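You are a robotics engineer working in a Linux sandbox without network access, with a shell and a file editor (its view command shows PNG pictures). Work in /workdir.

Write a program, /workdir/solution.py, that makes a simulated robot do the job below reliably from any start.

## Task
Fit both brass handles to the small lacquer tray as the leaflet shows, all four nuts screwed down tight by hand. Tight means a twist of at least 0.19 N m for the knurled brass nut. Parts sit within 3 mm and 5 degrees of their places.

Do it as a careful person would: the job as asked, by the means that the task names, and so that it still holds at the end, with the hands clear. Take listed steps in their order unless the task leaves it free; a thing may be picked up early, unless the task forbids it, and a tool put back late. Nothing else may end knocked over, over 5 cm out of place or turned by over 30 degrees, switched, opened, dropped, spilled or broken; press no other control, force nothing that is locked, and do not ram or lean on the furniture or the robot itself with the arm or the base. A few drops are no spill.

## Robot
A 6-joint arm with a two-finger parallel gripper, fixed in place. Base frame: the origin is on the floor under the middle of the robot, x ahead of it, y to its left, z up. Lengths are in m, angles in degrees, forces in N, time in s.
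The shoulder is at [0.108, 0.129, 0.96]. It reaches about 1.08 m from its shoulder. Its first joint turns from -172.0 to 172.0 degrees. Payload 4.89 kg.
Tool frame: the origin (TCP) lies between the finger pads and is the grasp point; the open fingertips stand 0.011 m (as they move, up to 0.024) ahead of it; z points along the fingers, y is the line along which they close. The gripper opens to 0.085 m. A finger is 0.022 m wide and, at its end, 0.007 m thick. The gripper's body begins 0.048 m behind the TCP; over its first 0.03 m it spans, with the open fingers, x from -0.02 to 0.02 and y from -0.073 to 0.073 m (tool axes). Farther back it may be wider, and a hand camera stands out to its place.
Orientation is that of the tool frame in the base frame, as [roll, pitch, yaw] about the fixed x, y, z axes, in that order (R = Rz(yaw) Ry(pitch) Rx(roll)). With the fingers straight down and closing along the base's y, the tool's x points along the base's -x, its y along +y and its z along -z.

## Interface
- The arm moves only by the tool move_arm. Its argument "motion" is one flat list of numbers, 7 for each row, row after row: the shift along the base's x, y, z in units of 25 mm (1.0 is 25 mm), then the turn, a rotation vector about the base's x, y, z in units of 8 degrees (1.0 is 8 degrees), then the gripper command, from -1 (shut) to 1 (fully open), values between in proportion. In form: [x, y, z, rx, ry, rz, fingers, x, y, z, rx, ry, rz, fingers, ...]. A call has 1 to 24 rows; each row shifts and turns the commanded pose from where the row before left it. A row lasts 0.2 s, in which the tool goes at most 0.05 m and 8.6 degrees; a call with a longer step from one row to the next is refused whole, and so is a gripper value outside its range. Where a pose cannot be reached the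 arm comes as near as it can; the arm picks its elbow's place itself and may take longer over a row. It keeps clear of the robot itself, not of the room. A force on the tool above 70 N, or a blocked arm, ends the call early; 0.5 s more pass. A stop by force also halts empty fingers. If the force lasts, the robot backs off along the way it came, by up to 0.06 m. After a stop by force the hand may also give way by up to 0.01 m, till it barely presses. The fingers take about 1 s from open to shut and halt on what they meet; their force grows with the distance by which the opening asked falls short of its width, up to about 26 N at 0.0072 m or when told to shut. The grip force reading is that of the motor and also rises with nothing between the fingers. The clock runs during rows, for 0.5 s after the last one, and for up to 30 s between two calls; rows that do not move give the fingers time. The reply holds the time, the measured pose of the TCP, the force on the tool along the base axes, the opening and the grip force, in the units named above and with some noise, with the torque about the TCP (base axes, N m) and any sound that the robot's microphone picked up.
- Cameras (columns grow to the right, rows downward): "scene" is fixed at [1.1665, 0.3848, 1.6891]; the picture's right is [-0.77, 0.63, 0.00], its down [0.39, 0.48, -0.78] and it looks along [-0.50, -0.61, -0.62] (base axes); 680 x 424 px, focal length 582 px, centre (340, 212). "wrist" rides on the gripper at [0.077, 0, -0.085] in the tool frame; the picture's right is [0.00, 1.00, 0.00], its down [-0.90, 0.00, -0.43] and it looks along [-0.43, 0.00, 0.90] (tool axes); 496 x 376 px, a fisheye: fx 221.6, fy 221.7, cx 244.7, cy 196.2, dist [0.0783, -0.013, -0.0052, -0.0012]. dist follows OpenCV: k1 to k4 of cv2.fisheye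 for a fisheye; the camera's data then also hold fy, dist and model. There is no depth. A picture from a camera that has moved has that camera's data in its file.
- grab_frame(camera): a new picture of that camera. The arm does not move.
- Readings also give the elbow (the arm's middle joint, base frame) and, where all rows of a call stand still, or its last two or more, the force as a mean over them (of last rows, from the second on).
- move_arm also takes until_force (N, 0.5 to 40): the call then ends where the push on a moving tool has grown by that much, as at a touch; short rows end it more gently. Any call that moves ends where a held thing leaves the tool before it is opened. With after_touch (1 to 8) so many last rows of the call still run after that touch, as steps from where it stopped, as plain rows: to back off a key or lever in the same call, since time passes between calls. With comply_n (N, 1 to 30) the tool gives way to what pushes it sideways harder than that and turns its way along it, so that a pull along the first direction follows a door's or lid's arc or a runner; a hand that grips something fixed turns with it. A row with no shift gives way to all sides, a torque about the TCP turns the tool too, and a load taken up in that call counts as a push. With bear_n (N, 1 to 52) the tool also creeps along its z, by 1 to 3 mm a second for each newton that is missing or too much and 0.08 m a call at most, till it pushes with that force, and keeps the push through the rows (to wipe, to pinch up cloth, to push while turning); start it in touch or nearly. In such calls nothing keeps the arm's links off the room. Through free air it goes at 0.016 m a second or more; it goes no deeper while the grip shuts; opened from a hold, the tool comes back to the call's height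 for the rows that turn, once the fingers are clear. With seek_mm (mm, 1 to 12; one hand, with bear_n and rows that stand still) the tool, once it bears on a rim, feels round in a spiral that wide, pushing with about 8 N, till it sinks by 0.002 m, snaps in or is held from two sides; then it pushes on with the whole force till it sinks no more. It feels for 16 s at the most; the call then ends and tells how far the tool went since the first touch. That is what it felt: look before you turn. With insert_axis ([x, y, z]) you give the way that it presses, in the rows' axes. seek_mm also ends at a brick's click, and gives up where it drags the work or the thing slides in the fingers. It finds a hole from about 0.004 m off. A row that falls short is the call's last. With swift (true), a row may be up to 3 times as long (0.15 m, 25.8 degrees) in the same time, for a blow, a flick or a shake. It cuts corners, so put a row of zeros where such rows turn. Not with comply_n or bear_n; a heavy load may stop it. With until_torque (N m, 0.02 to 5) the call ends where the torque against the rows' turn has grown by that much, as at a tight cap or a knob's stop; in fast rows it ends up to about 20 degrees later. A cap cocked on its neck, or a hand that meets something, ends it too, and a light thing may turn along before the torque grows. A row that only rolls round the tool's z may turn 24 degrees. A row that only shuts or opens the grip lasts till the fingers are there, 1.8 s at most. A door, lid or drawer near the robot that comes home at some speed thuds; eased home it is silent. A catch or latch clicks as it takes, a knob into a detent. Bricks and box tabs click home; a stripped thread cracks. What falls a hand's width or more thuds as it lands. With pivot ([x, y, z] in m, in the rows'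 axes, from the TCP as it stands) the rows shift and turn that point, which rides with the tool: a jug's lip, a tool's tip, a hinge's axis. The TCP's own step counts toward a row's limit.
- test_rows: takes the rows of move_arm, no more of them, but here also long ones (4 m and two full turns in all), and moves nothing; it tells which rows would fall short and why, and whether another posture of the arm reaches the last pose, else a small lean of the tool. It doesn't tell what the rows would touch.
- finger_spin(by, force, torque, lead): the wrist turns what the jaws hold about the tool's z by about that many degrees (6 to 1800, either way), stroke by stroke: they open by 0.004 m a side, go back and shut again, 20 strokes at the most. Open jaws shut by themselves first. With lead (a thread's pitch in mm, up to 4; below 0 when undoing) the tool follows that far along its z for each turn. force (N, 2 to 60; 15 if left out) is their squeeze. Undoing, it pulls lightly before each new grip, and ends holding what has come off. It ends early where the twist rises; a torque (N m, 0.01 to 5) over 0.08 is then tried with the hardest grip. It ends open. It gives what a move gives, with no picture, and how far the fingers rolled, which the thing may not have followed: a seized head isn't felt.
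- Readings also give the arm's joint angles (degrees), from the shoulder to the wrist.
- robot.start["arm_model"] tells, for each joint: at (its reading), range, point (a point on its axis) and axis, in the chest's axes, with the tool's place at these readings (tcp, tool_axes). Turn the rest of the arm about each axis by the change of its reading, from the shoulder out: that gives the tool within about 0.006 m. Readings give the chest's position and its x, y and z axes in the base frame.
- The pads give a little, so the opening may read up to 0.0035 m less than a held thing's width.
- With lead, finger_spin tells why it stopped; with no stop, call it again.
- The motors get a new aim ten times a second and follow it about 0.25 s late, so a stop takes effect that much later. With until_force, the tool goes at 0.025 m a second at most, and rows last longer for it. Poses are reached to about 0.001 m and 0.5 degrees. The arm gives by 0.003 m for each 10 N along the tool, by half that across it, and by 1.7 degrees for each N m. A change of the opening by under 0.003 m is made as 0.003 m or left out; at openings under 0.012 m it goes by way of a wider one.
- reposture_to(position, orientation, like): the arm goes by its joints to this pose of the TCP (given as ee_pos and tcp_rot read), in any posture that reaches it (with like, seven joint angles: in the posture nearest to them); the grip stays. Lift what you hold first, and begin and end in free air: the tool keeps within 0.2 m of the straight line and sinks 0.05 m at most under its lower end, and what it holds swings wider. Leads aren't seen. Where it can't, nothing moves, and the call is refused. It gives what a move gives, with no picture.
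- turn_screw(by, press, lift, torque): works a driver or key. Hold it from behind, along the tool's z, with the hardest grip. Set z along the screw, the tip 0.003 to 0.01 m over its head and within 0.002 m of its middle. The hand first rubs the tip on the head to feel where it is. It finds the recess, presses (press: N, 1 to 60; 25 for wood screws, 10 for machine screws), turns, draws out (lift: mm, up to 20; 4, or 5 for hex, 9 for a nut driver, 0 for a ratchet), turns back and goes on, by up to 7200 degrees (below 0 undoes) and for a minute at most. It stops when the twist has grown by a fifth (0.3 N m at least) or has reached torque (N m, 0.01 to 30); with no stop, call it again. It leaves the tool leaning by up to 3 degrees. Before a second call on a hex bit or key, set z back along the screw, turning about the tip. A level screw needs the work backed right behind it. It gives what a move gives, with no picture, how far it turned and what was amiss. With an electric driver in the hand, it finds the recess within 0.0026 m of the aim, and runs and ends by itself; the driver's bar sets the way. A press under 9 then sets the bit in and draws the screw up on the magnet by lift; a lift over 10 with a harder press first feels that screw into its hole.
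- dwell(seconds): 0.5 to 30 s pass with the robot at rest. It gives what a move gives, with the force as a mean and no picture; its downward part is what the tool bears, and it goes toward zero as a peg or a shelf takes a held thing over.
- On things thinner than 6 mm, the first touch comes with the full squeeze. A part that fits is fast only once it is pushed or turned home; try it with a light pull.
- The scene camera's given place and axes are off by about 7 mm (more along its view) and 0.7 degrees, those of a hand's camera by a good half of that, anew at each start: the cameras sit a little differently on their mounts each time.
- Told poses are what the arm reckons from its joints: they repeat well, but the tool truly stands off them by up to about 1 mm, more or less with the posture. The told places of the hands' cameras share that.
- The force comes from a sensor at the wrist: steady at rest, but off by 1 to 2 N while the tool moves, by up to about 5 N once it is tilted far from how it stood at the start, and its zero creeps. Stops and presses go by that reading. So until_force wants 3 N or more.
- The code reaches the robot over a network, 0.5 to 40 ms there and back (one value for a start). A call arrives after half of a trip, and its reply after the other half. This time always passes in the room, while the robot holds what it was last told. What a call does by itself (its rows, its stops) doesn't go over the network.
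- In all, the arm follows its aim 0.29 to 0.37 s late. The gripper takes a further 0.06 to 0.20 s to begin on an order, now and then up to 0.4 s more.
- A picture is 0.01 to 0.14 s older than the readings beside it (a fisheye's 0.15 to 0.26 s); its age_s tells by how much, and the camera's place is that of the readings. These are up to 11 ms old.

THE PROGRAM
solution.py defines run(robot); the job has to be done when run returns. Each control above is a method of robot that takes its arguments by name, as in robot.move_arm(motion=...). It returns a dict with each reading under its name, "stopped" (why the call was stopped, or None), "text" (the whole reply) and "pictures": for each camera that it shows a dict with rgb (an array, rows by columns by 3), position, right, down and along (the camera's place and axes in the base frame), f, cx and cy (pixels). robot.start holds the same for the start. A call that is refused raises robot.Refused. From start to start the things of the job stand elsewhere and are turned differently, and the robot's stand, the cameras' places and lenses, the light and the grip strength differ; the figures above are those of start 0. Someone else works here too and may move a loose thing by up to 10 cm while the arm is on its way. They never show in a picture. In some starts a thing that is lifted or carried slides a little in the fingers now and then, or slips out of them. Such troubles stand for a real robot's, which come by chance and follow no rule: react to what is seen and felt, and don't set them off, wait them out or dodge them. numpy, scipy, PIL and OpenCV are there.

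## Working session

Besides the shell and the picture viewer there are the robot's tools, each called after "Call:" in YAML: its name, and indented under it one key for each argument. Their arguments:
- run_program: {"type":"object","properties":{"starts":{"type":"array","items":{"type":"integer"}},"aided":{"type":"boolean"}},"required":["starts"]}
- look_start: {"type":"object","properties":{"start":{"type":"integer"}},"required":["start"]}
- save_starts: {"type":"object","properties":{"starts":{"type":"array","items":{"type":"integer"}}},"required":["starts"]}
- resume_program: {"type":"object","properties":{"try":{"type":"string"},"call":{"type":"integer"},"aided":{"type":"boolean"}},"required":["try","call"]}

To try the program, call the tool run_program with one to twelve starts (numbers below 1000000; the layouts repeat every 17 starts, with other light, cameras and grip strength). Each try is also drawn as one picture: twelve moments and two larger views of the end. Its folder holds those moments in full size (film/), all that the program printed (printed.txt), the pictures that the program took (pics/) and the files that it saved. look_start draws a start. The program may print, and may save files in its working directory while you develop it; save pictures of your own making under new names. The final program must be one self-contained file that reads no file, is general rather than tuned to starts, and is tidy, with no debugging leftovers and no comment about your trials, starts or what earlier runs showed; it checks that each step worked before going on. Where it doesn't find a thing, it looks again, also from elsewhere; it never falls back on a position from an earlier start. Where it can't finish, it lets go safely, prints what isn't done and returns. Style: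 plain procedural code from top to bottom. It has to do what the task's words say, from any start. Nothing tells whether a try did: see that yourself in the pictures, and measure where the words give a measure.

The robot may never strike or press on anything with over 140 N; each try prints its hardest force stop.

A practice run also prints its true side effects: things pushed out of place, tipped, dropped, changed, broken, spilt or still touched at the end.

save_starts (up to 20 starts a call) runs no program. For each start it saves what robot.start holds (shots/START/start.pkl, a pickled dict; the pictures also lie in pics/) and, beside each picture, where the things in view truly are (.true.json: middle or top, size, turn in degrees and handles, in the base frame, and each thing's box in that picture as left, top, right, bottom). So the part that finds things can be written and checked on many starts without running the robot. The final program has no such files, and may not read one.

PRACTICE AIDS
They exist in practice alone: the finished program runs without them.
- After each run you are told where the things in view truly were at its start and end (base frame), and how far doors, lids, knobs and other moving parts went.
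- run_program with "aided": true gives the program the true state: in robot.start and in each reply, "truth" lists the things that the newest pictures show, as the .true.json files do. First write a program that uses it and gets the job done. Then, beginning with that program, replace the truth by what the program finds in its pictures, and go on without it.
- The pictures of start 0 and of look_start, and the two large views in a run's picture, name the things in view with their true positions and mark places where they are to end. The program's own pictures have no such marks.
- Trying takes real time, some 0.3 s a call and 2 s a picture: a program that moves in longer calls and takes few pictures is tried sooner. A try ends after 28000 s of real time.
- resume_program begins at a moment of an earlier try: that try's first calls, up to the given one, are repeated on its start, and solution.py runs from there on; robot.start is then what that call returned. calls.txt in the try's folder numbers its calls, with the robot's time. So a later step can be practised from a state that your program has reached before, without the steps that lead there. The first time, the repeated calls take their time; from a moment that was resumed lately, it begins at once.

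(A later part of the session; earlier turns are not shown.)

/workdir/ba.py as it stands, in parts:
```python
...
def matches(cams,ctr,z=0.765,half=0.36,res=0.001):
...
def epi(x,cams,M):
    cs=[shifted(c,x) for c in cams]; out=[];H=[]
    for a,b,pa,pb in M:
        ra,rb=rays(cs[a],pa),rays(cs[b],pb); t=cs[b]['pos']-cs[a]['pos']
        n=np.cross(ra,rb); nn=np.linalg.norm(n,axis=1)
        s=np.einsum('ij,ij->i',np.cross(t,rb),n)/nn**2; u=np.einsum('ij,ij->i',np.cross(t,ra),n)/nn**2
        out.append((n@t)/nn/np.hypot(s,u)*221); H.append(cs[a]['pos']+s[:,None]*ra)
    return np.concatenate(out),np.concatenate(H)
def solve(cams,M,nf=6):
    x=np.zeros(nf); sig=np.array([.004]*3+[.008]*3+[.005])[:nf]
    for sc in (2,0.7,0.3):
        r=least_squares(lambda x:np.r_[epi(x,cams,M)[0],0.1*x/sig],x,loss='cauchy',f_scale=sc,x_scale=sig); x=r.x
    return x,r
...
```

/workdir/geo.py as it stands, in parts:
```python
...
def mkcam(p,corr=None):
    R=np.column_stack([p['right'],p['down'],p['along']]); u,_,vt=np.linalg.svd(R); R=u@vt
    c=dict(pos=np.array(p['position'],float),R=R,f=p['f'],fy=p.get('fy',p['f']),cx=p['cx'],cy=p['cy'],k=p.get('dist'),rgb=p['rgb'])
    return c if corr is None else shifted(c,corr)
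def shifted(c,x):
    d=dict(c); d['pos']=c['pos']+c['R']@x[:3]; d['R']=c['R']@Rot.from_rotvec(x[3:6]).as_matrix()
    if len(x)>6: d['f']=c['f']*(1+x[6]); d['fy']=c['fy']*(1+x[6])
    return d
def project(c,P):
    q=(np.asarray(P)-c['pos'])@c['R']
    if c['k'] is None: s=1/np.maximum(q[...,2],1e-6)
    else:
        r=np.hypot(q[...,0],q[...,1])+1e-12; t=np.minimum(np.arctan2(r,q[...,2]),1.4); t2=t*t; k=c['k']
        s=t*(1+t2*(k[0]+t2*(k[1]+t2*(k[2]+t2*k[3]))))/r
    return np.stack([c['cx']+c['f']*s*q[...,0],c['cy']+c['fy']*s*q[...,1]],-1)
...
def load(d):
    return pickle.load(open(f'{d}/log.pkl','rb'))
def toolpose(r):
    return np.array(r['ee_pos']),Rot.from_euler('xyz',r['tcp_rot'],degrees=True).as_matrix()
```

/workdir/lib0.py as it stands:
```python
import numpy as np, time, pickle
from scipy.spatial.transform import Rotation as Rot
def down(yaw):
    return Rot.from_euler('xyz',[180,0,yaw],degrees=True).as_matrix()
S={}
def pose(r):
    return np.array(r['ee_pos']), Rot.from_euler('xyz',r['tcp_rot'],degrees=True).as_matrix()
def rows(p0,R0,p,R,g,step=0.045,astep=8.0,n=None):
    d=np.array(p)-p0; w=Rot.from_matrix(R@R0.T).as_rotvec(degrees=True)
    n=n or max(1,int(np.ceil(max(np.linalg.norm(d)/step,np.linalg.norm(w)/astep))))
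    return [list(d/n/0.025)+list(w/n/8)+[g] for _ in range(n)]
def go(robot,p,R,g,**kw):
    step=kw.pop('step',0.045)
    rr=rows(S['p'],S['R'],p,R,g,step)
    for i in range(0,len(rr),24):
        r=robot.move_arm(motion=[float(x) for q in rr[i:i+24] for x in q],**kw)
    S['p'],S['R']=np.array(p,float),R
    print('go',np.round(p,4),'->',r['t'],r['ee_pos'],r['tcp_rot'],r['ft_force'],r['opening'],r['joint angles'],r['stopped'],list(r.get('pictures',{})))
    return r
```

```bash
cd /workdir; python3 -c "
from geo import *
L=load('runs/004_start0')['log']
print([ (i,l['tag'],l['r']['opening']) for i,l in enumerate(L)][:12])
ims=[]
for i in (9,7,8):
    im=L[i]['pic']['rgb'][200:376,100:390,::-1]
    im=(255*(im/255.)**0.55).astype(np.uint8)
    ims.append(cv2.resize(im,None,fx=3,fy=3,interpolation=cv2.INTER_CUBIC))
im=pickle.load(open('shots/2/start.pkl','rb'))['pictures']['scene']['rgb'][0:176,200:490,::-1]
im=(255*(im/255.)**0.55).astype(np.uint8)
ims.append(cv2.resize(im,None,fx=3,fy=3,interpolation=cv2.INTER_CUBIC))
cv2.imwrite('a.png',np.vstack([np.hstack(ims[:2]),np.hstack(ims[2:])]))
ims=[]
for d in (0,2,14):
  L=load(f'runs/004_start{d}')['log']
  row=[]
  for l in L:
    if l['tag']=='stud':
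        im=l['pic']['rgb'][150:230,215:275,::-1]
        im=(255*(im/255.)**0.7).astype(np.uint8)
        row.append(cv2.resize(im,None,fx=3.5,fy=3.5,interpolation=cv2.INTER_CUBIC))
  ims.append(np.hstack(row))
cv2.imwrite('b.png',np.vstack(ims))
"
```

```text
[(0, 'high', 0.0853), (1, 'survey', 0.0853), (2, 'survey', 0.0853), (3, 'survey', 0.0853), (4, 'survey', 0.0853), (5, 'tiltv', 0.0853), (6, 'shut', 0.0), (7, 'shut', 0.0), (8, 'half', 0.042), (9, 'part', 0.0848), (10, 'part', 0.0848), (11, 'part', 0.0848)]
```

View /workdir/a.png

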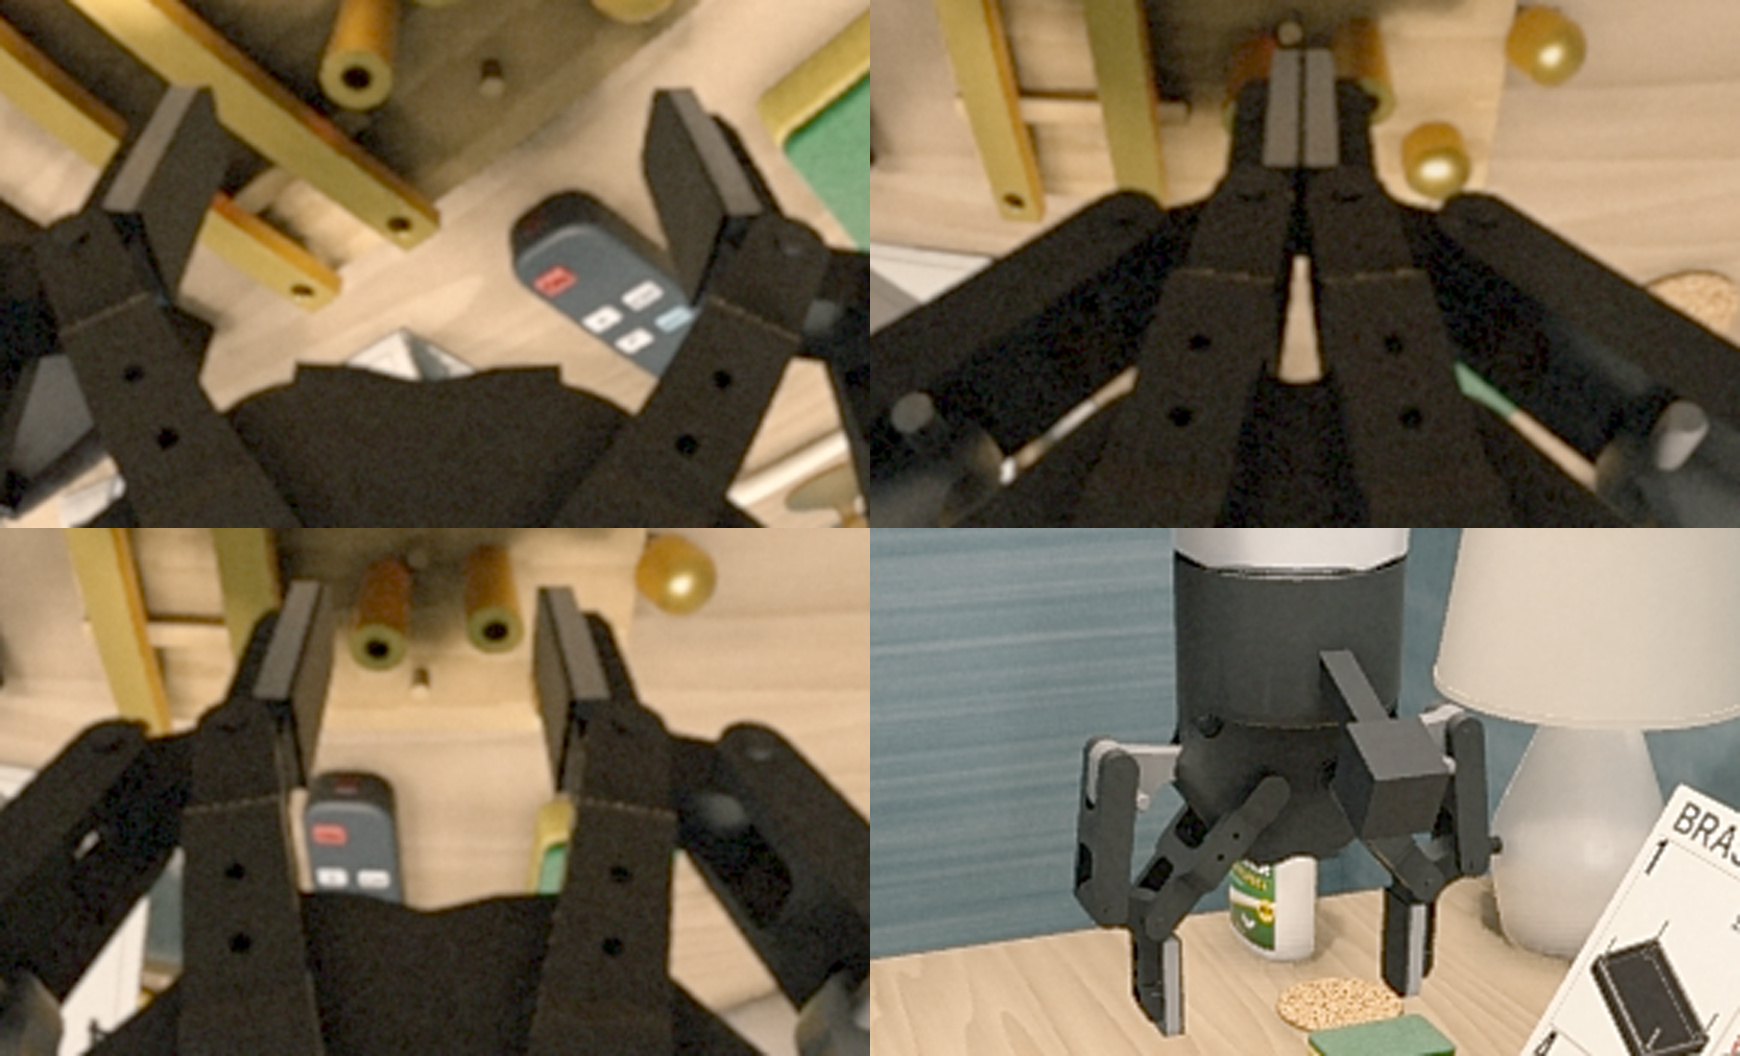

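View /workdir/b.png

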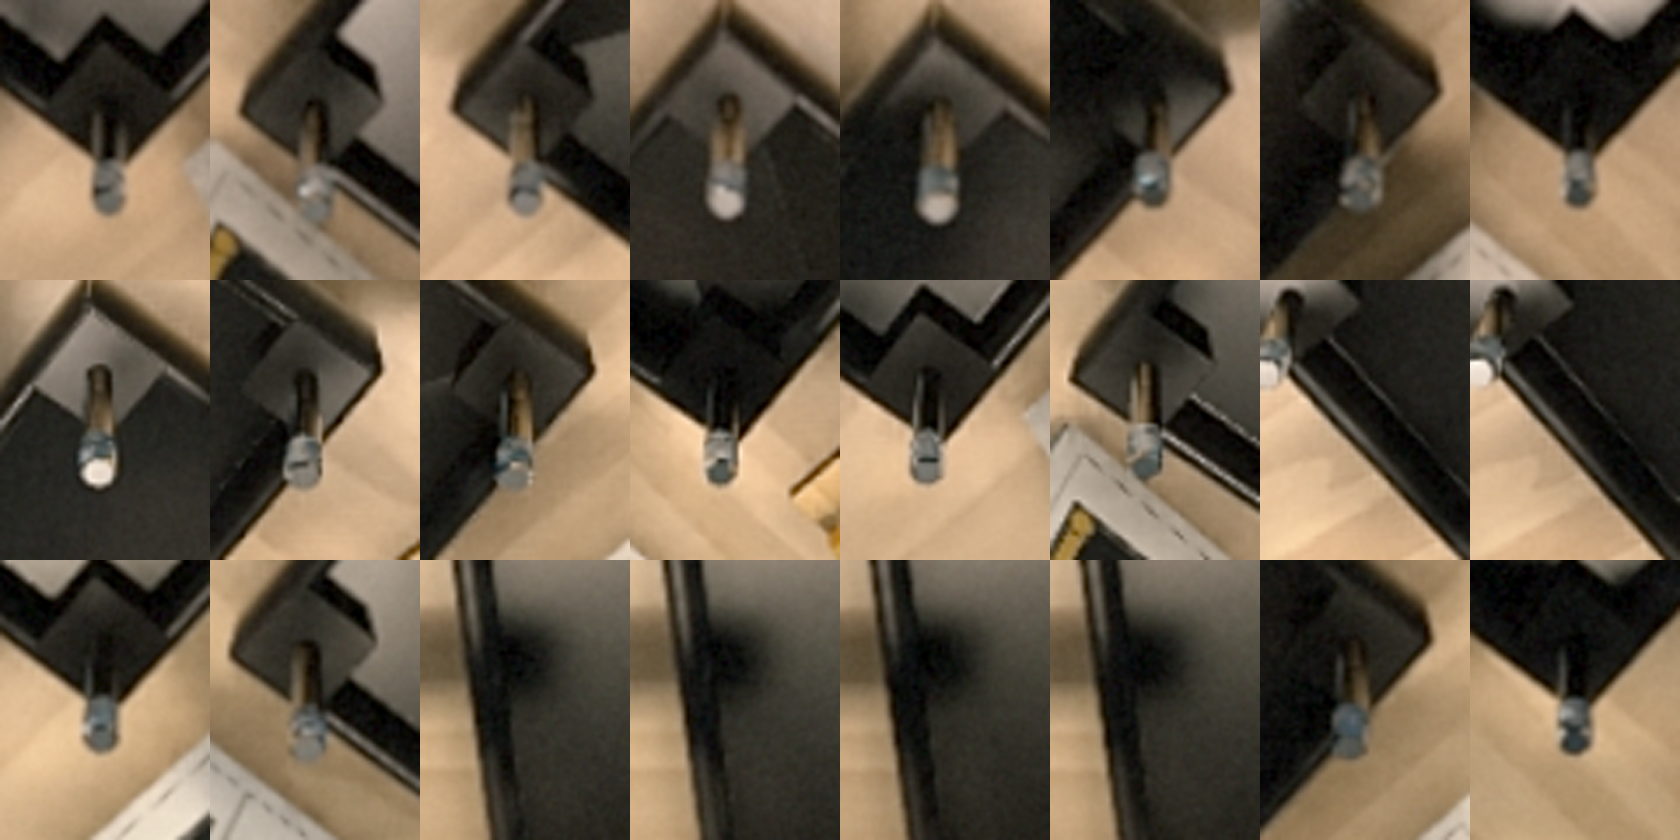

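```bash
cd /workdir; head -c 2500 runs/004_start14/printed.txt; echo; echo; head -c 1000 runs/004_start2/printed.txt; python3 -c "
from geo import *
for d in (2,14):
  for l in load(f'runs/004_start{d}')['log']:
    if l['tag'] in('stud','survey'): print(d,l['tag'],l['r'])
"
```

```text
2 survey {'ee_pos': [0.5683, -0.4828, 0.9398], 'tcp_rot': [-179.8, -0.2, 20.3], 'opening': 0.0852, 'joint angles': [-54.6, 31.5, 0.0, 79.5, 110.9, 89.8, 105.1]}
2 survey {'ee_pos': [0.5685, -0.4816, 0.9201], 'tcp_rot': [-180.0, -0.2, 89.6], 'opening': 0.0852, 'joint angles': [-54.5, 32.5, 0.0, 81.0, 113.3, 89.9, 35.8]}
2 survey {'ee_pos': [0.5681, -0.4816, 0.9393], 'tcp_rot': [179.7, 0.2, 170.2], 'opening': 0.0852, 'joint angles': [-54.6, 31.4, 0.0, 79.7, 111.0, 89.7, -44.8]}
2 survey {'ee_pos': [0.5683, -0.4812, 0.9205], 'tcp_rot': [-179.9, 0.2, -110.0], 'opening': 0.0852, 'joint angles': [-54.5, 32.4, 0.0, 81.1, 113.4, 89.8, -124.5]}
2 stud {'ee_pos': [0.3417, -0.3701, 0.9106], 'tcp_rot': [179.8, 0.4, 45.2], 'opening': 0.0852, 'joint angles': [-69.3, 3.8, 0.0, 122.5, 126.7, 90.2, 65.4]}
2 stud {'ee_pos': [0.3416, -0.3699, 0.9105], 'tcp_rot': [-179.9, 0.0, 134.8], 'opening': 0.0852, 'joint angles': [-69.4, 3.9, 0.0, 122.3, 126.3, 90.1, -24.2]}
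2 stud {'ee_pos': [0.3709, -0.5746, 0.9105], 'tcp_rot': [-179.9, -0.3, 45.3], 'opening': 0.0852, 'joint angles': [-73.5, 27.2, 0.0, 90.9, 117.9, 89.8, 61.2]}
2 stud {'ee_pos': [0.3704, -0.5741, 0.9104], 'tcp_rot': [180.0, 0.1, 134.8], 'opening': 0.0852, 'joint angles': [-73.4, 27.1, 0.0, 91.3, 118.4, 90.0, -28.2]}
2 stud {'ee_pos': [0.0482, -0.6201, 0.9106], 'tcp_rot': [179.8, 0.0, 45.0], 'opening': 0.0852, 'joint angles': [-103.7, 23.1, 0.0, 97.3, 120.5, 89.8, 31.3]}
2 stud {'ee_pos': [0.0481, -0.6201, 0.9105], 'tcp_rot': [-179.9, -0.1, 134.9], 'opening': 0.0852, 'joint angles': [-103.5, 23.2, 0.0, 97.2, 120.4, 90.1, -58.5]}
2 stud {'ee_pos': [0.0228, -0.4432, 0.9102], 'tcp_rot': [-179.7, 0.4, 57.5], 'opening': 0.0852, 'joint angles': [-112.1, 1.1, 0.0, 125.4, 126.8, 90.4, 10.4]}
2 stud {'ee_pos': [0.0228, -0.4432, 0.9102], 'tcp_rot': [-179.7, 0.4, 59.0], 'opening': 0.0852, 'joint angles': [-112.1, 1.1, 0.0, 125.4, 126.8, 90.4, 8.9]}
14 survey {'ee_pos': [0.5684, -0.4326, 0.9406], 'tcp_rot': [-179.8, 0.0, 19.8], 'opening': 0.0853, 'joint angles': [-52.0, 27.3, 0.0, 86.0, 113.0, 89.9, 108.2]}
14 survey {'ee_pos': [0.5683, -0.4324, 0.9203], 'tcp_rot': [179.9, -0.1, 89.7], 'opening': 0.0853, 'joint angles': [-52.0, 28.3, 0.0, 87.8, 116.1, 89.8, 38.3]}
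14 survey {'ee_pos': [0.5684, -0.4321, 0.9391], 'tcp_rot': [179.7, 0.0, 170.2], 'opening': 0.0853, 'joint angles': [-52.0, 27.3, 0.0, 86.2, 113.3, 89.8, -42.3]}
14 survey {'ee_pos': [0.5682, -0.4319, 0.9204], 'tcp_rot': [-179.8, 0.3, -110.0], 'opening': 0.0853, 'joint angles': [-52.1, 28.2, 0.0, 87.9, 116.1, 89.6, -122.0]}
14 stud {'ee_pos': [0.0132, -0.5539, 0.9097], 'tcp_rot': [-179.9, -0.2, 45.3], 'opening': 0.0853, 'joint angles': [-108.8, 15.6, 0.0, 108.1, 123.4, 90.0, 25.9]}
14 stud {'ee_pos': [0.0138, -0.5524, 0.91], 'tcp_rot': [179.7, 0.1, 134.8], 'opening': 0.0853, 'joint angles': [-108.9, 15.4, 0.0, 108.3, 123.4, 89.8, -63.7]}
14 stud {'ee_pos': [0.0046, -0.4497, 0.9097], 'tcp_rot': [-179.8, 0.2, 90.1], 'opening': 0.0853, 'joint angles': [-114.2, 2.3, 0.0, 124.3, 126.8, 90.1, -24.3]}
14 stud {'ee_pos': [0.0046, -0.4497, 0.9098], 'tcp_rot': [-179.8, 0.2, 90.1], 'opening': 0.0853, 'joint angles': [-114.2, 2.3, 0.0, 124.3, 126.8, 90.1, -24.3]}
14 stud {'ee_pos': [0.005, -0.4491, 0.9097], 'tcp_rot': [-179.8, 0.2, 90.1], 'opening': 0.0853, 'joint angles': [-114.2, 2.2, 0.0, 124.4, 126.8, 90.1, -24.3]}
14 stud {'ee_pos': [0.005, -0.4491, 0.9097], 'tcp_rot': [-179.8, 0.2, 90.1], 'opening': 0.0853, 'joint angles': [-114.2, 2.2, 0.0, 124.4, 126.8, 90.1, -24.3]}
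14 stud {'ee_pos': [0.3398, -0.5245, 0.9093], 'tcp_rot': [179.8, -0.1, 44.7], 'opening': 0.0853, 'joint angles': [-75.0, 20.1, 0.0, 101.9, 122.2, 89.8, 60.2]}
14 stud {'ee_pos': [0.3381, -0.5245, 0.9104], 'tcp_rot': [179.9, 0.1, 134.9], 'opening': 0.0853, 'joint angles': [-75.1, 20.0, 0.0, 101.9, 121.9, 89.9, -30.1]}
```

```bash
cd /workdir; cat lib0.py > solution.py; cat >> solution.py <<'EOF'
def run(robot):
    S['p'],S['R']=pose(robot.start)
    go(robot,[0.3,-0.45,1.0],down(90),1)
    r=go(robot,[0.05,-0.52,0.95],down(90),1)
    p,R=pose(r)
    for tgt,y in [([0.0,-0.35,0.91],90),([0.0,-0.35,0.85],90),([0.0,-0.35,0.85],180),([0.0,-0.35,0.85],0),([0.0,-0.35,1.0],90),([0.05,-0.35,0.85],90),([0.1,-0.35,0.85],90),([-0.06,-0.41,0.85],90),([-0.06,-0.62,0.85],90)]:
        q=robot.test_rows(motion=[float(x) for a in rows(p,R,tgt,down(y),1,n=10) for x in a])
        print(tgt,y,q['text'])
    print(q)
EOF
```

```text
(no output)
```

Call:
run_program:
  starts: [14]

```text
start 14: the program ran to its end; ended at 5 s after 11 calls; force stops 0; side effects: none; picture: runs/005_start14/film.png
truly, at the start (base frame, m): small lacquer tray middle [0.167, -0.436, 0.809], turned -175.0 degrees; brass post middle [0.582, -0.368, 0.788], turned 175.0 degrees; brass post middle [0.569, -0.415, 0.788], turned -155.0 degrees; brass post middle [0.671, -0.342, 0.768], turned 91.0 degrees; brass post middle [0.563, -0.519, 0.788], turned 0.0 degrees; brass handle bar middle [0.505, -0.432, 0.783], turned 180.0 degrees; brass handle bar middle [0.451, -0.432, 0.783], turned 180.0 degrees; knurled brass nut middle [0.574, -0.303, 0.776], turned 0.0 degrees; knurled brass nut middle [0.618, -0.403, 0.78], turned 0.0 degrees; knurled brass nut middle [0.582,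 -0.481, 0.78], turned -111.0 degrees; knurled brass nut middle [0.667, -0.514, 0.773], turned -110.0 degrees; handle parts board middle [0.535, -0.432, 0.77], turned -180.0 degrees
truly, at the end (base frame, m): small lacquer tray middle [0.167, -0.436, 0.809], turned -175.0 degrees; brass post middle [0.582, -0.368, 0.788], turned 175.0 degrees; brass post middle [0.569, -0.415, 0.788], turned -155.0 degrees; brass post middle [0.671, -0.342, 0.768], turned 91.0 degrees; brass post middle [0.563, -0.519, 0.788], turned 0.0 degrees; brass handle bar middle [0.505, -0.432, 0.783], turned 180.0 degrees; brass handle bar middle [0.451, -0.432, 0.783], turned 180.0 degrees; knurled brass nut middle [0.574, -0.303, 0.776], turned 0.0 degrees; knurled brass nut middle [0.618, -0.403, 0.78], turned 0.0 degrees; knurled brass nut middle [0.582, -0.481, 0.78], turned -111.0 degrees; knurled brass nut middle [0.667, -0.514, 0.773], turned -110.0 degrees; tray leaflet middle [0.114, -0.704, 0.893], turned -178.0 degrees; teaspoon middle [-0.19, -0.64, 0.767], turned 80.0 degrees; right table drawer middle [-0.15, -0.46, 0.65], slid to 0.0 (shut 0.0, open 0.33); mug middle [-0.31, -0.65, 0.807], turned 150.0 degrees; milk jug middle [-0.18, -0.84, 0.81], turned -180.0 degrees
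truly, parts that move: remote power key slides from 0 (shut) to 2 (open) mm: -0 at the start, -0 to -0 on the way, -0 at the end; remote louder key slides from 0 (shut) to 2 (open) mm: -0 at the start, -0 to -0 on the way, -0 at the end; remote channel key slides from 0 (shut) to 2 (open) mm: -0 at the start, -0 to -0 on the way, -0 at the end; right table drawer slides from 0 (shut) to 330 (open) mm: 0 at the start, 0 to 0 on the way, 0 at the end
 0.0] degrees about the base axes)
[0.0, -0.35, 0.85] 90 would fall short: row 5, 6, 7, 8, 9, 10 (row 5: the arm would meet the robot's body; short by 0.006 m and 0.0 degrees; no clear posture reaches the last pose from here; it does with the tool turned by [0.0, 30.0, 0.0] degrees about the base axes)
[0.0, -0.35, 0.85] 180 would fall short: row 5, 6, 7, 8, 9, 10 (row 5: the arm would meet the robot's body; short by 0.007 m and 3.0 degrees; no clear posture reaches the last pose from here; it does with the tool turned by [0.0, 30.0, 0.0] degrees about the base axes)
[0.0, -0.35, 0.85] 0 would fall short: row 5, 6, 7, 8, 9, 10 (row 5: the arm would meet the robot's body; short by 0.006 m and 3.0 degrees; no clear posture reaches the last pose from here; it does with the tool turned by [30.0, 0.0, 0.0] degrees about the base axes)
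[0.0, -0.35, 1.0] 90 would fall short: row 5, 6, 7, 8, 9, 10 (row 5: the arm would meet the robot's body; short by 0.012 m and 0.0 degrees; no clear posture reaches the last pose from here; it does with the tool turned by [0.0, 30.0, 0.0] degrees about the base axes)
[0.05, -0.35, 0.85] 90 would fall short: row 6, 7, 8, 9, 10 (row 6: the arm would meet the robot's body; short by 0.01 m and 0.0 degrees; no clear posture reaches the last pose from here; it does with the tool turned by [0.0, 15.0, 0.0] degrees about the base axes)
[0.1, -0.35, 0.85] 90 every row is in reach
[-0.06, -0.41, 0.85] 90 would fall short: row 6, 7, 8, 9, 10 (row 6: the arm would meet the robot's body; short by 0.016 m and 0.0 degrees; no clear posture reaches the last pose from here; it does with the tool turned by [0.0, 30.0, 0.0] degrees about the base axes)
[-0.06, -0.62, 0.85] 90 would fall short: row 5, 6, 7, 8, 9, 10 (row 5: the arm would meet the robot's body; short by 0.01 m and 0.0 degrees; no clear posture reaches the last pose from here; it does with the tool turned by [0.0, 15.0, 0.0] degrees about the base axes)
{'stopped': None, 'text': "would fall short: row 5, 6, 7, 8, 9, 10 (row 5: the arm would meet the robot's body; short by 0.01 m and 0.0 degrees; no clear posture reaches the last pose from here; it does with the tool turned by [0.0, 15.0, 0.0] degrees about the base axes)", 'would fall short': "row 5, 6, 7, 8, 9, 10 (row 5: the arm would meet the robot's body; short by 0.01 m and 0.0 degrees; no clear posture reaches the last pose from here; it does with the tool turned by [0.0, 15.0, 0.0] degrees about the base axes)", 'pictures': {}}
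```

```bash
cd /workdir
cat lib0.py > solution.py; cat >> solution.py <<'EOF'
import re
def run(robot):
    S['p'],S['R']=pose(robot.start)
    r=go(robot,[0.3,-0.45,1.0],down(90),1)
    p,R=pose(r)
    for z,yaw in ((0.86,90),(0.90,90),(0.86,160),(0.86,0),(0.80,90)):
      out=[]
      for y in (-0.25,-0.3,-0.35,-0.4,-0.45,-0.5,-0.55,-0.6,-0.65,-0.7):
        x0,dx=0.22,0.016
        for k in range(2):
            rr=rows(p,R,[x0,y,z],down(yaw),1,n=1)+[[-dx/0.025,0,0,0,0,0,1]]*22
            t=robot.test_rows(motion=[float(x) for a in rr for x in a])['text']
            m=re.search(r'row (\d+)',t)
            i=int(m.group(1)) if m else 24
            x0=x0-dx*(i-2); dx=0.001
        j1=np.degrees(np.arctan2(y,x0-.06)-np.arcsin(.134/np.hypot(x0-.06,y)))
        out.append(f'{y}:{x0:.3f}({j1:.1f})')
      print(z,yaw,' '.join(out))
    # real moves
    for y in (-0.35,-0.42,-0.62):
        go(robot,[0.15,y,0.90],down(90),1)
        r=go(robot,[-0.08,y,0.90],down(90),1,step=0.005)
        print(r['text'][-300:] if y==-0.35 else '')
        S['p'],S['R']=pose(r)
EOF
```

```text
(no output)
```

Call:
run_program:
  starts: [12]

```text
start 12: the program ran to its end; ended at 28 s after 110 calls; force stops 0; side effects: none; picture: runs/006_start12/film.png
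truly, at the start (base frame, m): small lacquer tray middle [0.109, -0.513, 0.809], turned -178.0 degrees; brass post middle [0.528, -0.374, 0.788], turned 40.0 degrees; brass post middle [0.367, -0.503, 0.78], turned 54.0 degrees; brass post middle [0.368, -0.462, 0.78], turned 171.0 degrees; brass post middle [0.492, -0.584, 0.788], turned 18.0 degrees; brass handle bar middle [0.455, -0.482, 0.783], turned 180.0 degrees; brass handle bar middle [0.401, -0.482, 0.783], turned 180.0 degrees; knurled brass nut middle [0.576, -0.351, 0.775], turned 140.0 degrees; knurled brass nut middle [0.607, -0.462, 0.775], turned -86.0 degrees; knurled brass nut middle [0.568, -0.511, 0.78], turned 0.0 degrees; knurled brass nut middle [0.559, -0.595, 0.78], turned -170.0 degrees; tray leaflet middle [0.174, -0.766, 0.893], turned -179.0 degrees; teaspoon middle [-0.24, -0.69, 0.767], turned 80.0 degrees; tumbler middle [-0.08, -0.92, 0.806], turned 180.0 degrees; milk jug middle [-0.23, -0.89, 0.81], turned -180.0 degrees; right table drawer middle [-0.2, -0.51, 0.65], slid to 0.0 (shut 0.0, open 0.33)
truly, at the end (base frame, m): small lacquer tray middle [0.109, -0.513, 0.809], turned -178.0 degrees; brass post middle [0.528, -0.374, 0.788], turned 40.0 degrees; brass post middle [0.367, -0.503, 0.78], turned 54.0 degrees; brass post middle [0.368, -0.462, 0.78], turned 171.0 degrees; brass post middle [0.492, -0.584, 0.788], turned 18.0 degrees; brass handle bar middle [0.455, -0.482, 0.783], turned 180.0 degrees; brass handle bar middle [0.401, -0.482, 0.783], turned 180.0 degrees; knurled brass nut middle [0.576, -0.351, 0.775], turned 140.0 degrees; knurled brass nut middle [0.607, -0.462, 0.775], turned -86.0 degrees; knurled brass nut middle [0.568, -0.511, 0.78], turned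 0.0 degrees; knurled brass nut middle [0.559, -0.595, 0.78], turned -170.0 degrees; tray leaflet middle [0.174, -0.766, 0.893], turned -179.0 degrees; teaspoon middle [-0.24, -0.69, 0.767], turned 80.0 degrees; tumbler middle [-0.08, -0.92, 0.806], turned 180.0 degrees; right table drawer middle [-0.2, -0.51, 0.65], slid to 0.0 (shut 0.0, open 0.33); milk jug middle [-0.23, -0.89, 0.81], turned -180.0 degrees
truly, parts that move: right table drawer slides from 0 (shut) to 330 (open) mm: 0 at the start, 0 to 0 on the way, 0 at the end; left table drawer slides from 0 (shut) to 330 (open) mm: 0 at the start, 0 to 0 on the way, 0 at the end
go [ 0.3  -0.45  1.  ] -> 3.0 [0.2995, -0.4497, 0.9995] [180.0, 0.1, 89.9] [-0.7, 0.3, 0.0] 0.0851 [-77.2, 3.5, 0.0, 107.9, 111.5, 90.0, 13.0] None []
0.86 90 -0.25:-0.019(-138.3) -0.3:0.084(-111.9) -0.35:0.092(-107.2) -0.4:0.073(-107.7) -0.45:-0.003(-115.1) -0.5:-0.023(-114.8) -0.55:0.011(-109.1) -0.6:-0.015(-109.9) -0.65:-0.064(-112.5) -0.7:-0.125(-115.5)
0.9 90 -0.25:-0.019(-138.3) -0.3:0.085(-111.7) -0.35:0.089(-107.7) -0.4:0.076(-107.3) -0.45:-0.003(-115.1) -0.5:-0.024(-114.9) -0.55:-0.007(-110.9) -0.6:-0.003(-108.8) -0.65:-0.050(-111.3) -0.7:-0.103(-113.9)
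0.86 160 -0.25:-0.019(-138.3) -0.3:0.084(-111.9) -0.35:0.092(-107.2) -0.4:0.073(-107.7) -0.45:-0.003(-115.1) -0.5:-0.023(-114.8) -0.55:0.011(-109.1) -0.6:-0.015(-109.9) -0.65:-0.064(-112.5) -0.7:-0.125(-115.5)
0.86 0 -0.25:-0.019(-138.3) -0.3:0.085(-111.7) -0.35:0.093(-107.0) -0.4:0.074(-107.6) -0.45:-0.002(-115.0) -0.5:-0.022(-114.6) -0.55:0.012(-109.0) -0.6:-0.014(-109.8) -0.65:-0.063(-112.4) -0.7:-0.124(-115.4)
0.8 90 -0.25:0.137(-103.7) -0.3:0.082(-112.3) -0.35:0.096(-106.5) -0.4:0.066(-108.7) -0.45:0.002(-114.5) -0.5:0.029(-109.1) -0.55:0.007(-109.5) -0.6:-0.040(-112.2) -0.65:-0.091(-114.7) -0.7:-0.154(-117.5)
go [ 0.15 -0.35  0.9 ] -> 7.5 [0.1496, -0.3499, 0.8995] [179.8, 0.2, 90.0] [-0.1, 0.3, -0.1] 0.0851 [-97.6, -10.6, 0.0, 137.7, 127.3, 89.8, -7.6] None []
go [-0.08 -0.35  0.9 ] -> 11.5 [0.092, -0.3504, 0.8997] [-179.9, 0.1, 90.0] [0.4, 0.2, 0.2] 0.0851 [-107.1, -12.2, 0.0, 138.8, 126.8, 90.0, -17.1] None []
]
out of reach, approached as far as the arm can: row 1 (row 1: the arm would meet the robot's body; short by 0.005 m and 0.0 degrees)
joints allow a turn about the tool's z of: [190.0, -150.0]
chest position: [-0.0001, -0.0001, 0.9599]
chest axes: [[1.0, 0.0, 0.0], [0.0, 1.0, 0.0], [0.0, 0.0, 1.0]]
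go [ 0.15 -0.42  0.9 ] -> 12.8 [0.1505, -0.4199, 0.8996] [-179.8, 0.0, 90.0] [-0.1, 0.3, 0.4] 0.0851 [-95.9, 0.1, 0.0, 128.3, 128.4, 90.2, -5.9] None []
go [-0.08 -0.42  0.9 ] -> 18.0 [0.0602, -0.42, 0.8998] [-179.9, 0.1, 90.0] [0.0, 0.2, 0.2] 0.0851 [-108.6, -1.4, 0.0, 129.7, 128.5, 90.0, -18.6] None []

go [ 0.15 -0.62  0.9 ] -> 19.6 [0.1497, -0.6198, 0.8995] [179.8, -0.3, 90.0] [-0.2, -0.1, 0.3] 0.0851 [-94.2, 24.8, 0.0, 96.5, 121.0, 89.8, -4.2] None []
go [-0.08 -0.62  0.9 ] -> 27.7 [-0.0172, -0.6196, 0.8995] [179.7, -0.1, 90.0] [0.3, 0.0, 0.5] 0.0851 [-109.6, 24.5, 0.0, 97.0, 121.3, 89.7, -19.6] None []
```

```bash
cd /workdir; cat runs/006*/printed.txt | head -8
```

```text
go [ 0.3  -0.45  1.  ] -> 3.0 [0.2995, -0.4497, 0.9995] [180.0, 0.1, 89.9] [-0.7, 0.3, 0.0] 0.0851 [-77.2, 3.5, 0.0, 107.9, 111.5, 90.0, 13.0] None []
0.86 90 -0.25:-0.019(-138.3) -0.3:0.084(-111.9) -0.35:0.092(-107.2) -0.4:0.073(-107.7) -0.45:-0.003(-115.1) -0.5:-0.023(-114.8) -0.55:0.011(-109.1) -0.6:-0.015(-109.9) -0.65:-0.064(-112.5) -0.7:-0.125(-115.5)
0.9 90 -0.25:-0.019(-138.3) -0.3:0.085(-111.7) -0.35:0.089(-107.7) -0.4:0.076(-107.3) -0.45:-0.003(-115.1) -0.5:-0.024(-114.9) -0.55:-0.007(-110.9) -0.6:-0.003(-108.8) -0.65:-0.050(-111.3) -0.7:-0.103(-113.9)
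0.86 160 -0.25:-0.019(-138.3) -0.3:0.084(-111.9) -0.35:0.092(-107.2) -0.4:0.073(-107.7) -0.45:-0.003(-115.1) -0.5:-0.023(-114.8) -0.55:0.011(-109.1) -0.6:-0.015(-109.9) -0.65:-0.064(-112.5) -0.7:-0.125(-115.5)
0.86 0 -0.25:-0.019(-138.3) -0.3:0.085(-111.7) -0.35:0.093(-107.0) -0.4:0.074(-107.6) -0.45:-0.002(-115.0) -0.5:-0.022(-114.6) -0.55:0.012(-109.0) -0.6:-0.014(-109.8) -0.65:-0.063(-112.4) -0.7:-0.124(-115.4)
0.8 90 -0.25:0.137(-103.7) -0.3:0.082(-112.3) -0.35:0.096(-106.5) -0.4:0.066(-108.7) -0.45:0.002(-114.5) -0.5:0.029(-109.1) -0.55:0.007(-109.5) -0.6:-0.040(-112.2) -0.65:-0.091(-114.7) -0.7:-0.154(-117.5)
go [ 0.15 -0.35  0.9 ] -> 7.5 [0.1496, -0.3499, 0.8995] [179.8, 0.2, 90.0] [-0.1, 0.3, -0.1] 0.0851 [-97.6, -10.6, 0.0, 137.7, 127.3, 89.8, -7.6] None []
go [-0.08 -0.35  0.9 ] -> 11.5 [0.092, -0.3504, 0.8997] [-179.9, 0.1, 90.0] [0.4, 0.2, 0.2] 0.0851 [-107.1, -12.2, 0.0, 138.8, 126.8, 90.0, -17.1] None []
```

```bash
cd /workdir
cat > fing.py <<'EOF'
from geo import *
import ba,sys
from scipy.ndimage import map_coordinates
def edge_points(w):
    pts=[];out=[]
    for s in (-1,1):
        y=s*w/2
        for t in np.linspace(-.007,.007,6): pts.append([t,y,.011]); out.append([0,-s,0.0001])
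        for t in np.linspace(.006,-.018,8): pts.append([-.011,y,t]); out.append([0,-s,0])
        for t in np.linspace(.002,.005,4): pts.append([.011,y+s*t,.011]); out.append([0,0,1])
    d=[]
    for s in (-1,1): d+= [[1,0,0]]*6+[[0,0,1]]*8+[[0,1,0]]*4
    return np.array(pts),np.array(d,float),np.array(out,float)
def toolcam(l):
    c=mkcam(l['pic']); p,R=toolpose(l['r']); c['pos']=R.T@(c['pos']-p); c['R']=R.T@c['R']; return c
def measure(c,g,P,D,O,reach):
    u=project(c,P); t=project(c,P+1e-4*D)-u; n=np.stack([-t[:,1],t[:,0]],1); n/=np.linalg.norm(n,axis=1)[:,None]
    n*=np.sign(np.sum(n*(project(c,P+1e-4*O)-u),1))[:,None]
    s=np.arange(-reach,reach+.01,.1)
    q=u[:,None]+s[None,:,None]*n[:,None]
    v=map_coordinates(g,[q[...,1],q[...,0]],order=3)
    gr=np.gradient(v,axis=1); from scipy.ndimage import gaussian_filter1d
    gr=gaussian_filter1d(gr,6,axis=1)
    return u+s[gr.argmax(1)][:,None]*n,n
for d in sys.argv[1:]:
    L=load(d)['log']
    S=[l for l in L if l['tag'] in('survey','high','tiltv')]
    cs=[toolcam(l) for l in S]; c=dict(cs[0]); c['pos']=np.mean([k['pos'] for k in cs],0); c['R']=Rot.from_matrix([k['R'] for k in cs]).mean().as_matrix()
    g=np.mean([l['pic']['rgb'][...,0] for l in S],0)
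    P,D,O=edge_points(S[1]['r']['opening'])
    x=np.zeros(6)
    for reach in (10,4,3):
        q,n=measure(shifted(c,x),g,P,D,O,reach)
        fr=lambda x:np.sum((project(shifted(c,x),P)-q)*n,1)
        x=least_squares(lambda x:np.r_[fr(x),x[3:]/0.01],x,loss='cauchy',f_scale=.5,x_scale=.001).x
    T=np.array([[0,-.902,-.431],[1,0,0],[0,-.431,.902]])
    print(d,'fingers only',(T@x[:3]*1000).round(2),np.degrees(x[3:]).round(2),fr(x).round(1))
    for tags in (('survey','high','tiltv'),('survey','high','tiltv','part','bars')):
        cams=[mkcam(l['pic']) for l in L if l['tag'] in tags]
        M=ba.matches(cams,L[2]['r']['ee_pos'])
        y,_=ba.solve(cams,M)
        # rotation from scenery, translation from the fingers
        z=x.copy()
        for it in range(3):
            z[3:]=least_squares(lambda w:ba.epi(np.r_[z[:3],w],cams,M)[0],z[3:],loss='cauchy',f_scale=.3,x_scale=.001).x
            z[:3]=least_squares(lambda t:fr(np.r_[t,z[3:]]),z[:3],loss='cauchy',f_scale=.5,x_scale=.001).x
        e,H=ba.epi(z,cams,M); h=H[abs(e)<.5,2]; hh,ed=np.histogram(h,np.arange(.745,.785,.0005))
        print('  BA',(T@y[:3]*1000).round(2),np.degrees(y[3:]).round(2),' joint',(T@z[:3]*1000).round(2),np.degrees(z[3:]).round(2),'mad',np.median(abs(e)).round(3),np.median(abs(ba.epi(y,cams,M)[0])).round(3),'z',ed[hh.argmax()].round(4))
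EOF
python3 fing.py runs/004_start0 runs/004_start2 runs/004_start14
```

```text
runs/004_start0 fingers only [ 1.66  0.5  -4.24] [ 0.03 -0.02 -0.07] [-2.  -3.  -3.  -3.  -3.  -3.   0.2 -0.   0.1  0.3  0.2  0.1  0.1 -0.
  0.2  0.   0.   0.1 -1.3 -1.9 -2.7 -2.4 -2.7 -2.5  0.3  0.3  0.1  0.2
  0.1  0.1  0.  -0.1  0.2  0.2  0.1  0.1]
  BA [ 1.27  1.72 -8.65] [ 0.04 -0.4  -0.14]  joint [ 1.84 -0.81 -5.72] [-0.03  0.11 -0.96] mad 0.697 0.459 z 0.7645
  BA [ 2.44  1.44 -9.5 ] [-0.06 -0.37 -0.13]  joint [ 1.63  0.96 -4.27] [ 0.05 -0.28 -0.12] mad 0.417 0.371 z 0.763
runs/004_start2 fingers only [-0.09  3.34 -8.2 ] [0.07 0.   0.95] [-1.8 -3.  -3.  -3.  -3.1 -3.1  0.1  0.2 -0.  -0.   0.1  0.   0.2  0.2
  0.2  0.1  0.1  0.1 -0.1 -0.3 -0.1 -0.2 -0.1  0.1  0.2  0.2  0.1  0.3
 -0.  -0.   0.1  0.1  3.3  3.3  3.3  3.3]
  BA [  0.27   2.68 -10.29] [ 0.03  0.02 -0.06]  joint [ 2.94  1.66 -9.9 ] [-0.24  0.18 -0.21] mad 0.481 0.348 z 0.7625
  BA [  0.34   2.22 -10.46] [ 0.01  0.07 -0.06]  joint [ 1.62  3.05 -8.12] [-0.19 -0.07 -0.04] mad 0.357 0.278 z 0.764
runs/004_start14 fingers only [-3.3   1.47 -1.89] [0.03 0.04 0.29] [-2.1 -3.1 -3.1 -3.1 -3.1 -3.1  0.5  0.2  0.2  0.1 -0.   0.2  0.1 -0.
  0.4  0.1  0.1  0.1 -1.9 -3.  -3.  -3.  -3.  -3.   0.1  0.2  0.2  0.1
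  0.2 -0.  -0.   0.1  0.2 -0.1  0.1  0.1]
  BA [-2.96  2.41 -4.08] [-0.43 -0.21  0.46]  joint [-2.57  1.06 -1.38] [-0.48  0.09  0.02] mad 0.556 0.485 z 0.7615
  BA [-2.46  1.84 -5.3 ] [-0.44 -0.11  0.34]  joint [-2.72  1.78 -1.18] [-0.4  -0.09  0.34] mad 0.395 0.37 z 0.7615
```

```bash
cd /workdir; cat > t.py <<'EOF'
from geo import *
def toolcam(l):
    c=mkcam(l['pic']); p,R=toolpose(l['r']); c['pos']=R.T@(c['pos']-p); c['R']=R.T@c['R']; return c
rows=[]
for d in (0,2,14):
    L=load(f'runs/004_start{d}')['log']
    S=[l for l in L if l['tag'] in('survey','high','tiltv','tray','stud')]
    c=toolcam(S[1])
    g=np.mean([l['pic']['rgb'] for l in S],0)[:,:,::-1]
    k=6
    im=cv2.resize((255*(g/255)**.6).astype(np.uint8)[220:335,120:380],None,fx=k,fy=k,interpolation=cv2.INTER_CUBIC)
    for s in(-1,1):
      for x in(-.011,.011):
        for y in(.0426,.0496):
          for z in(.011,-.0265):
            u=(project(c,[x,s*y,z])-[120,220]+.5)*k
            cv2.circle(im,tuple(int(a) for a in u),2,(0,0,255),-1)
    rows.append(im)
cv2.imwrite('a.png',np.vstack(rows[:2]))
EOF
python3 t.py
```

```text
(no output)
```

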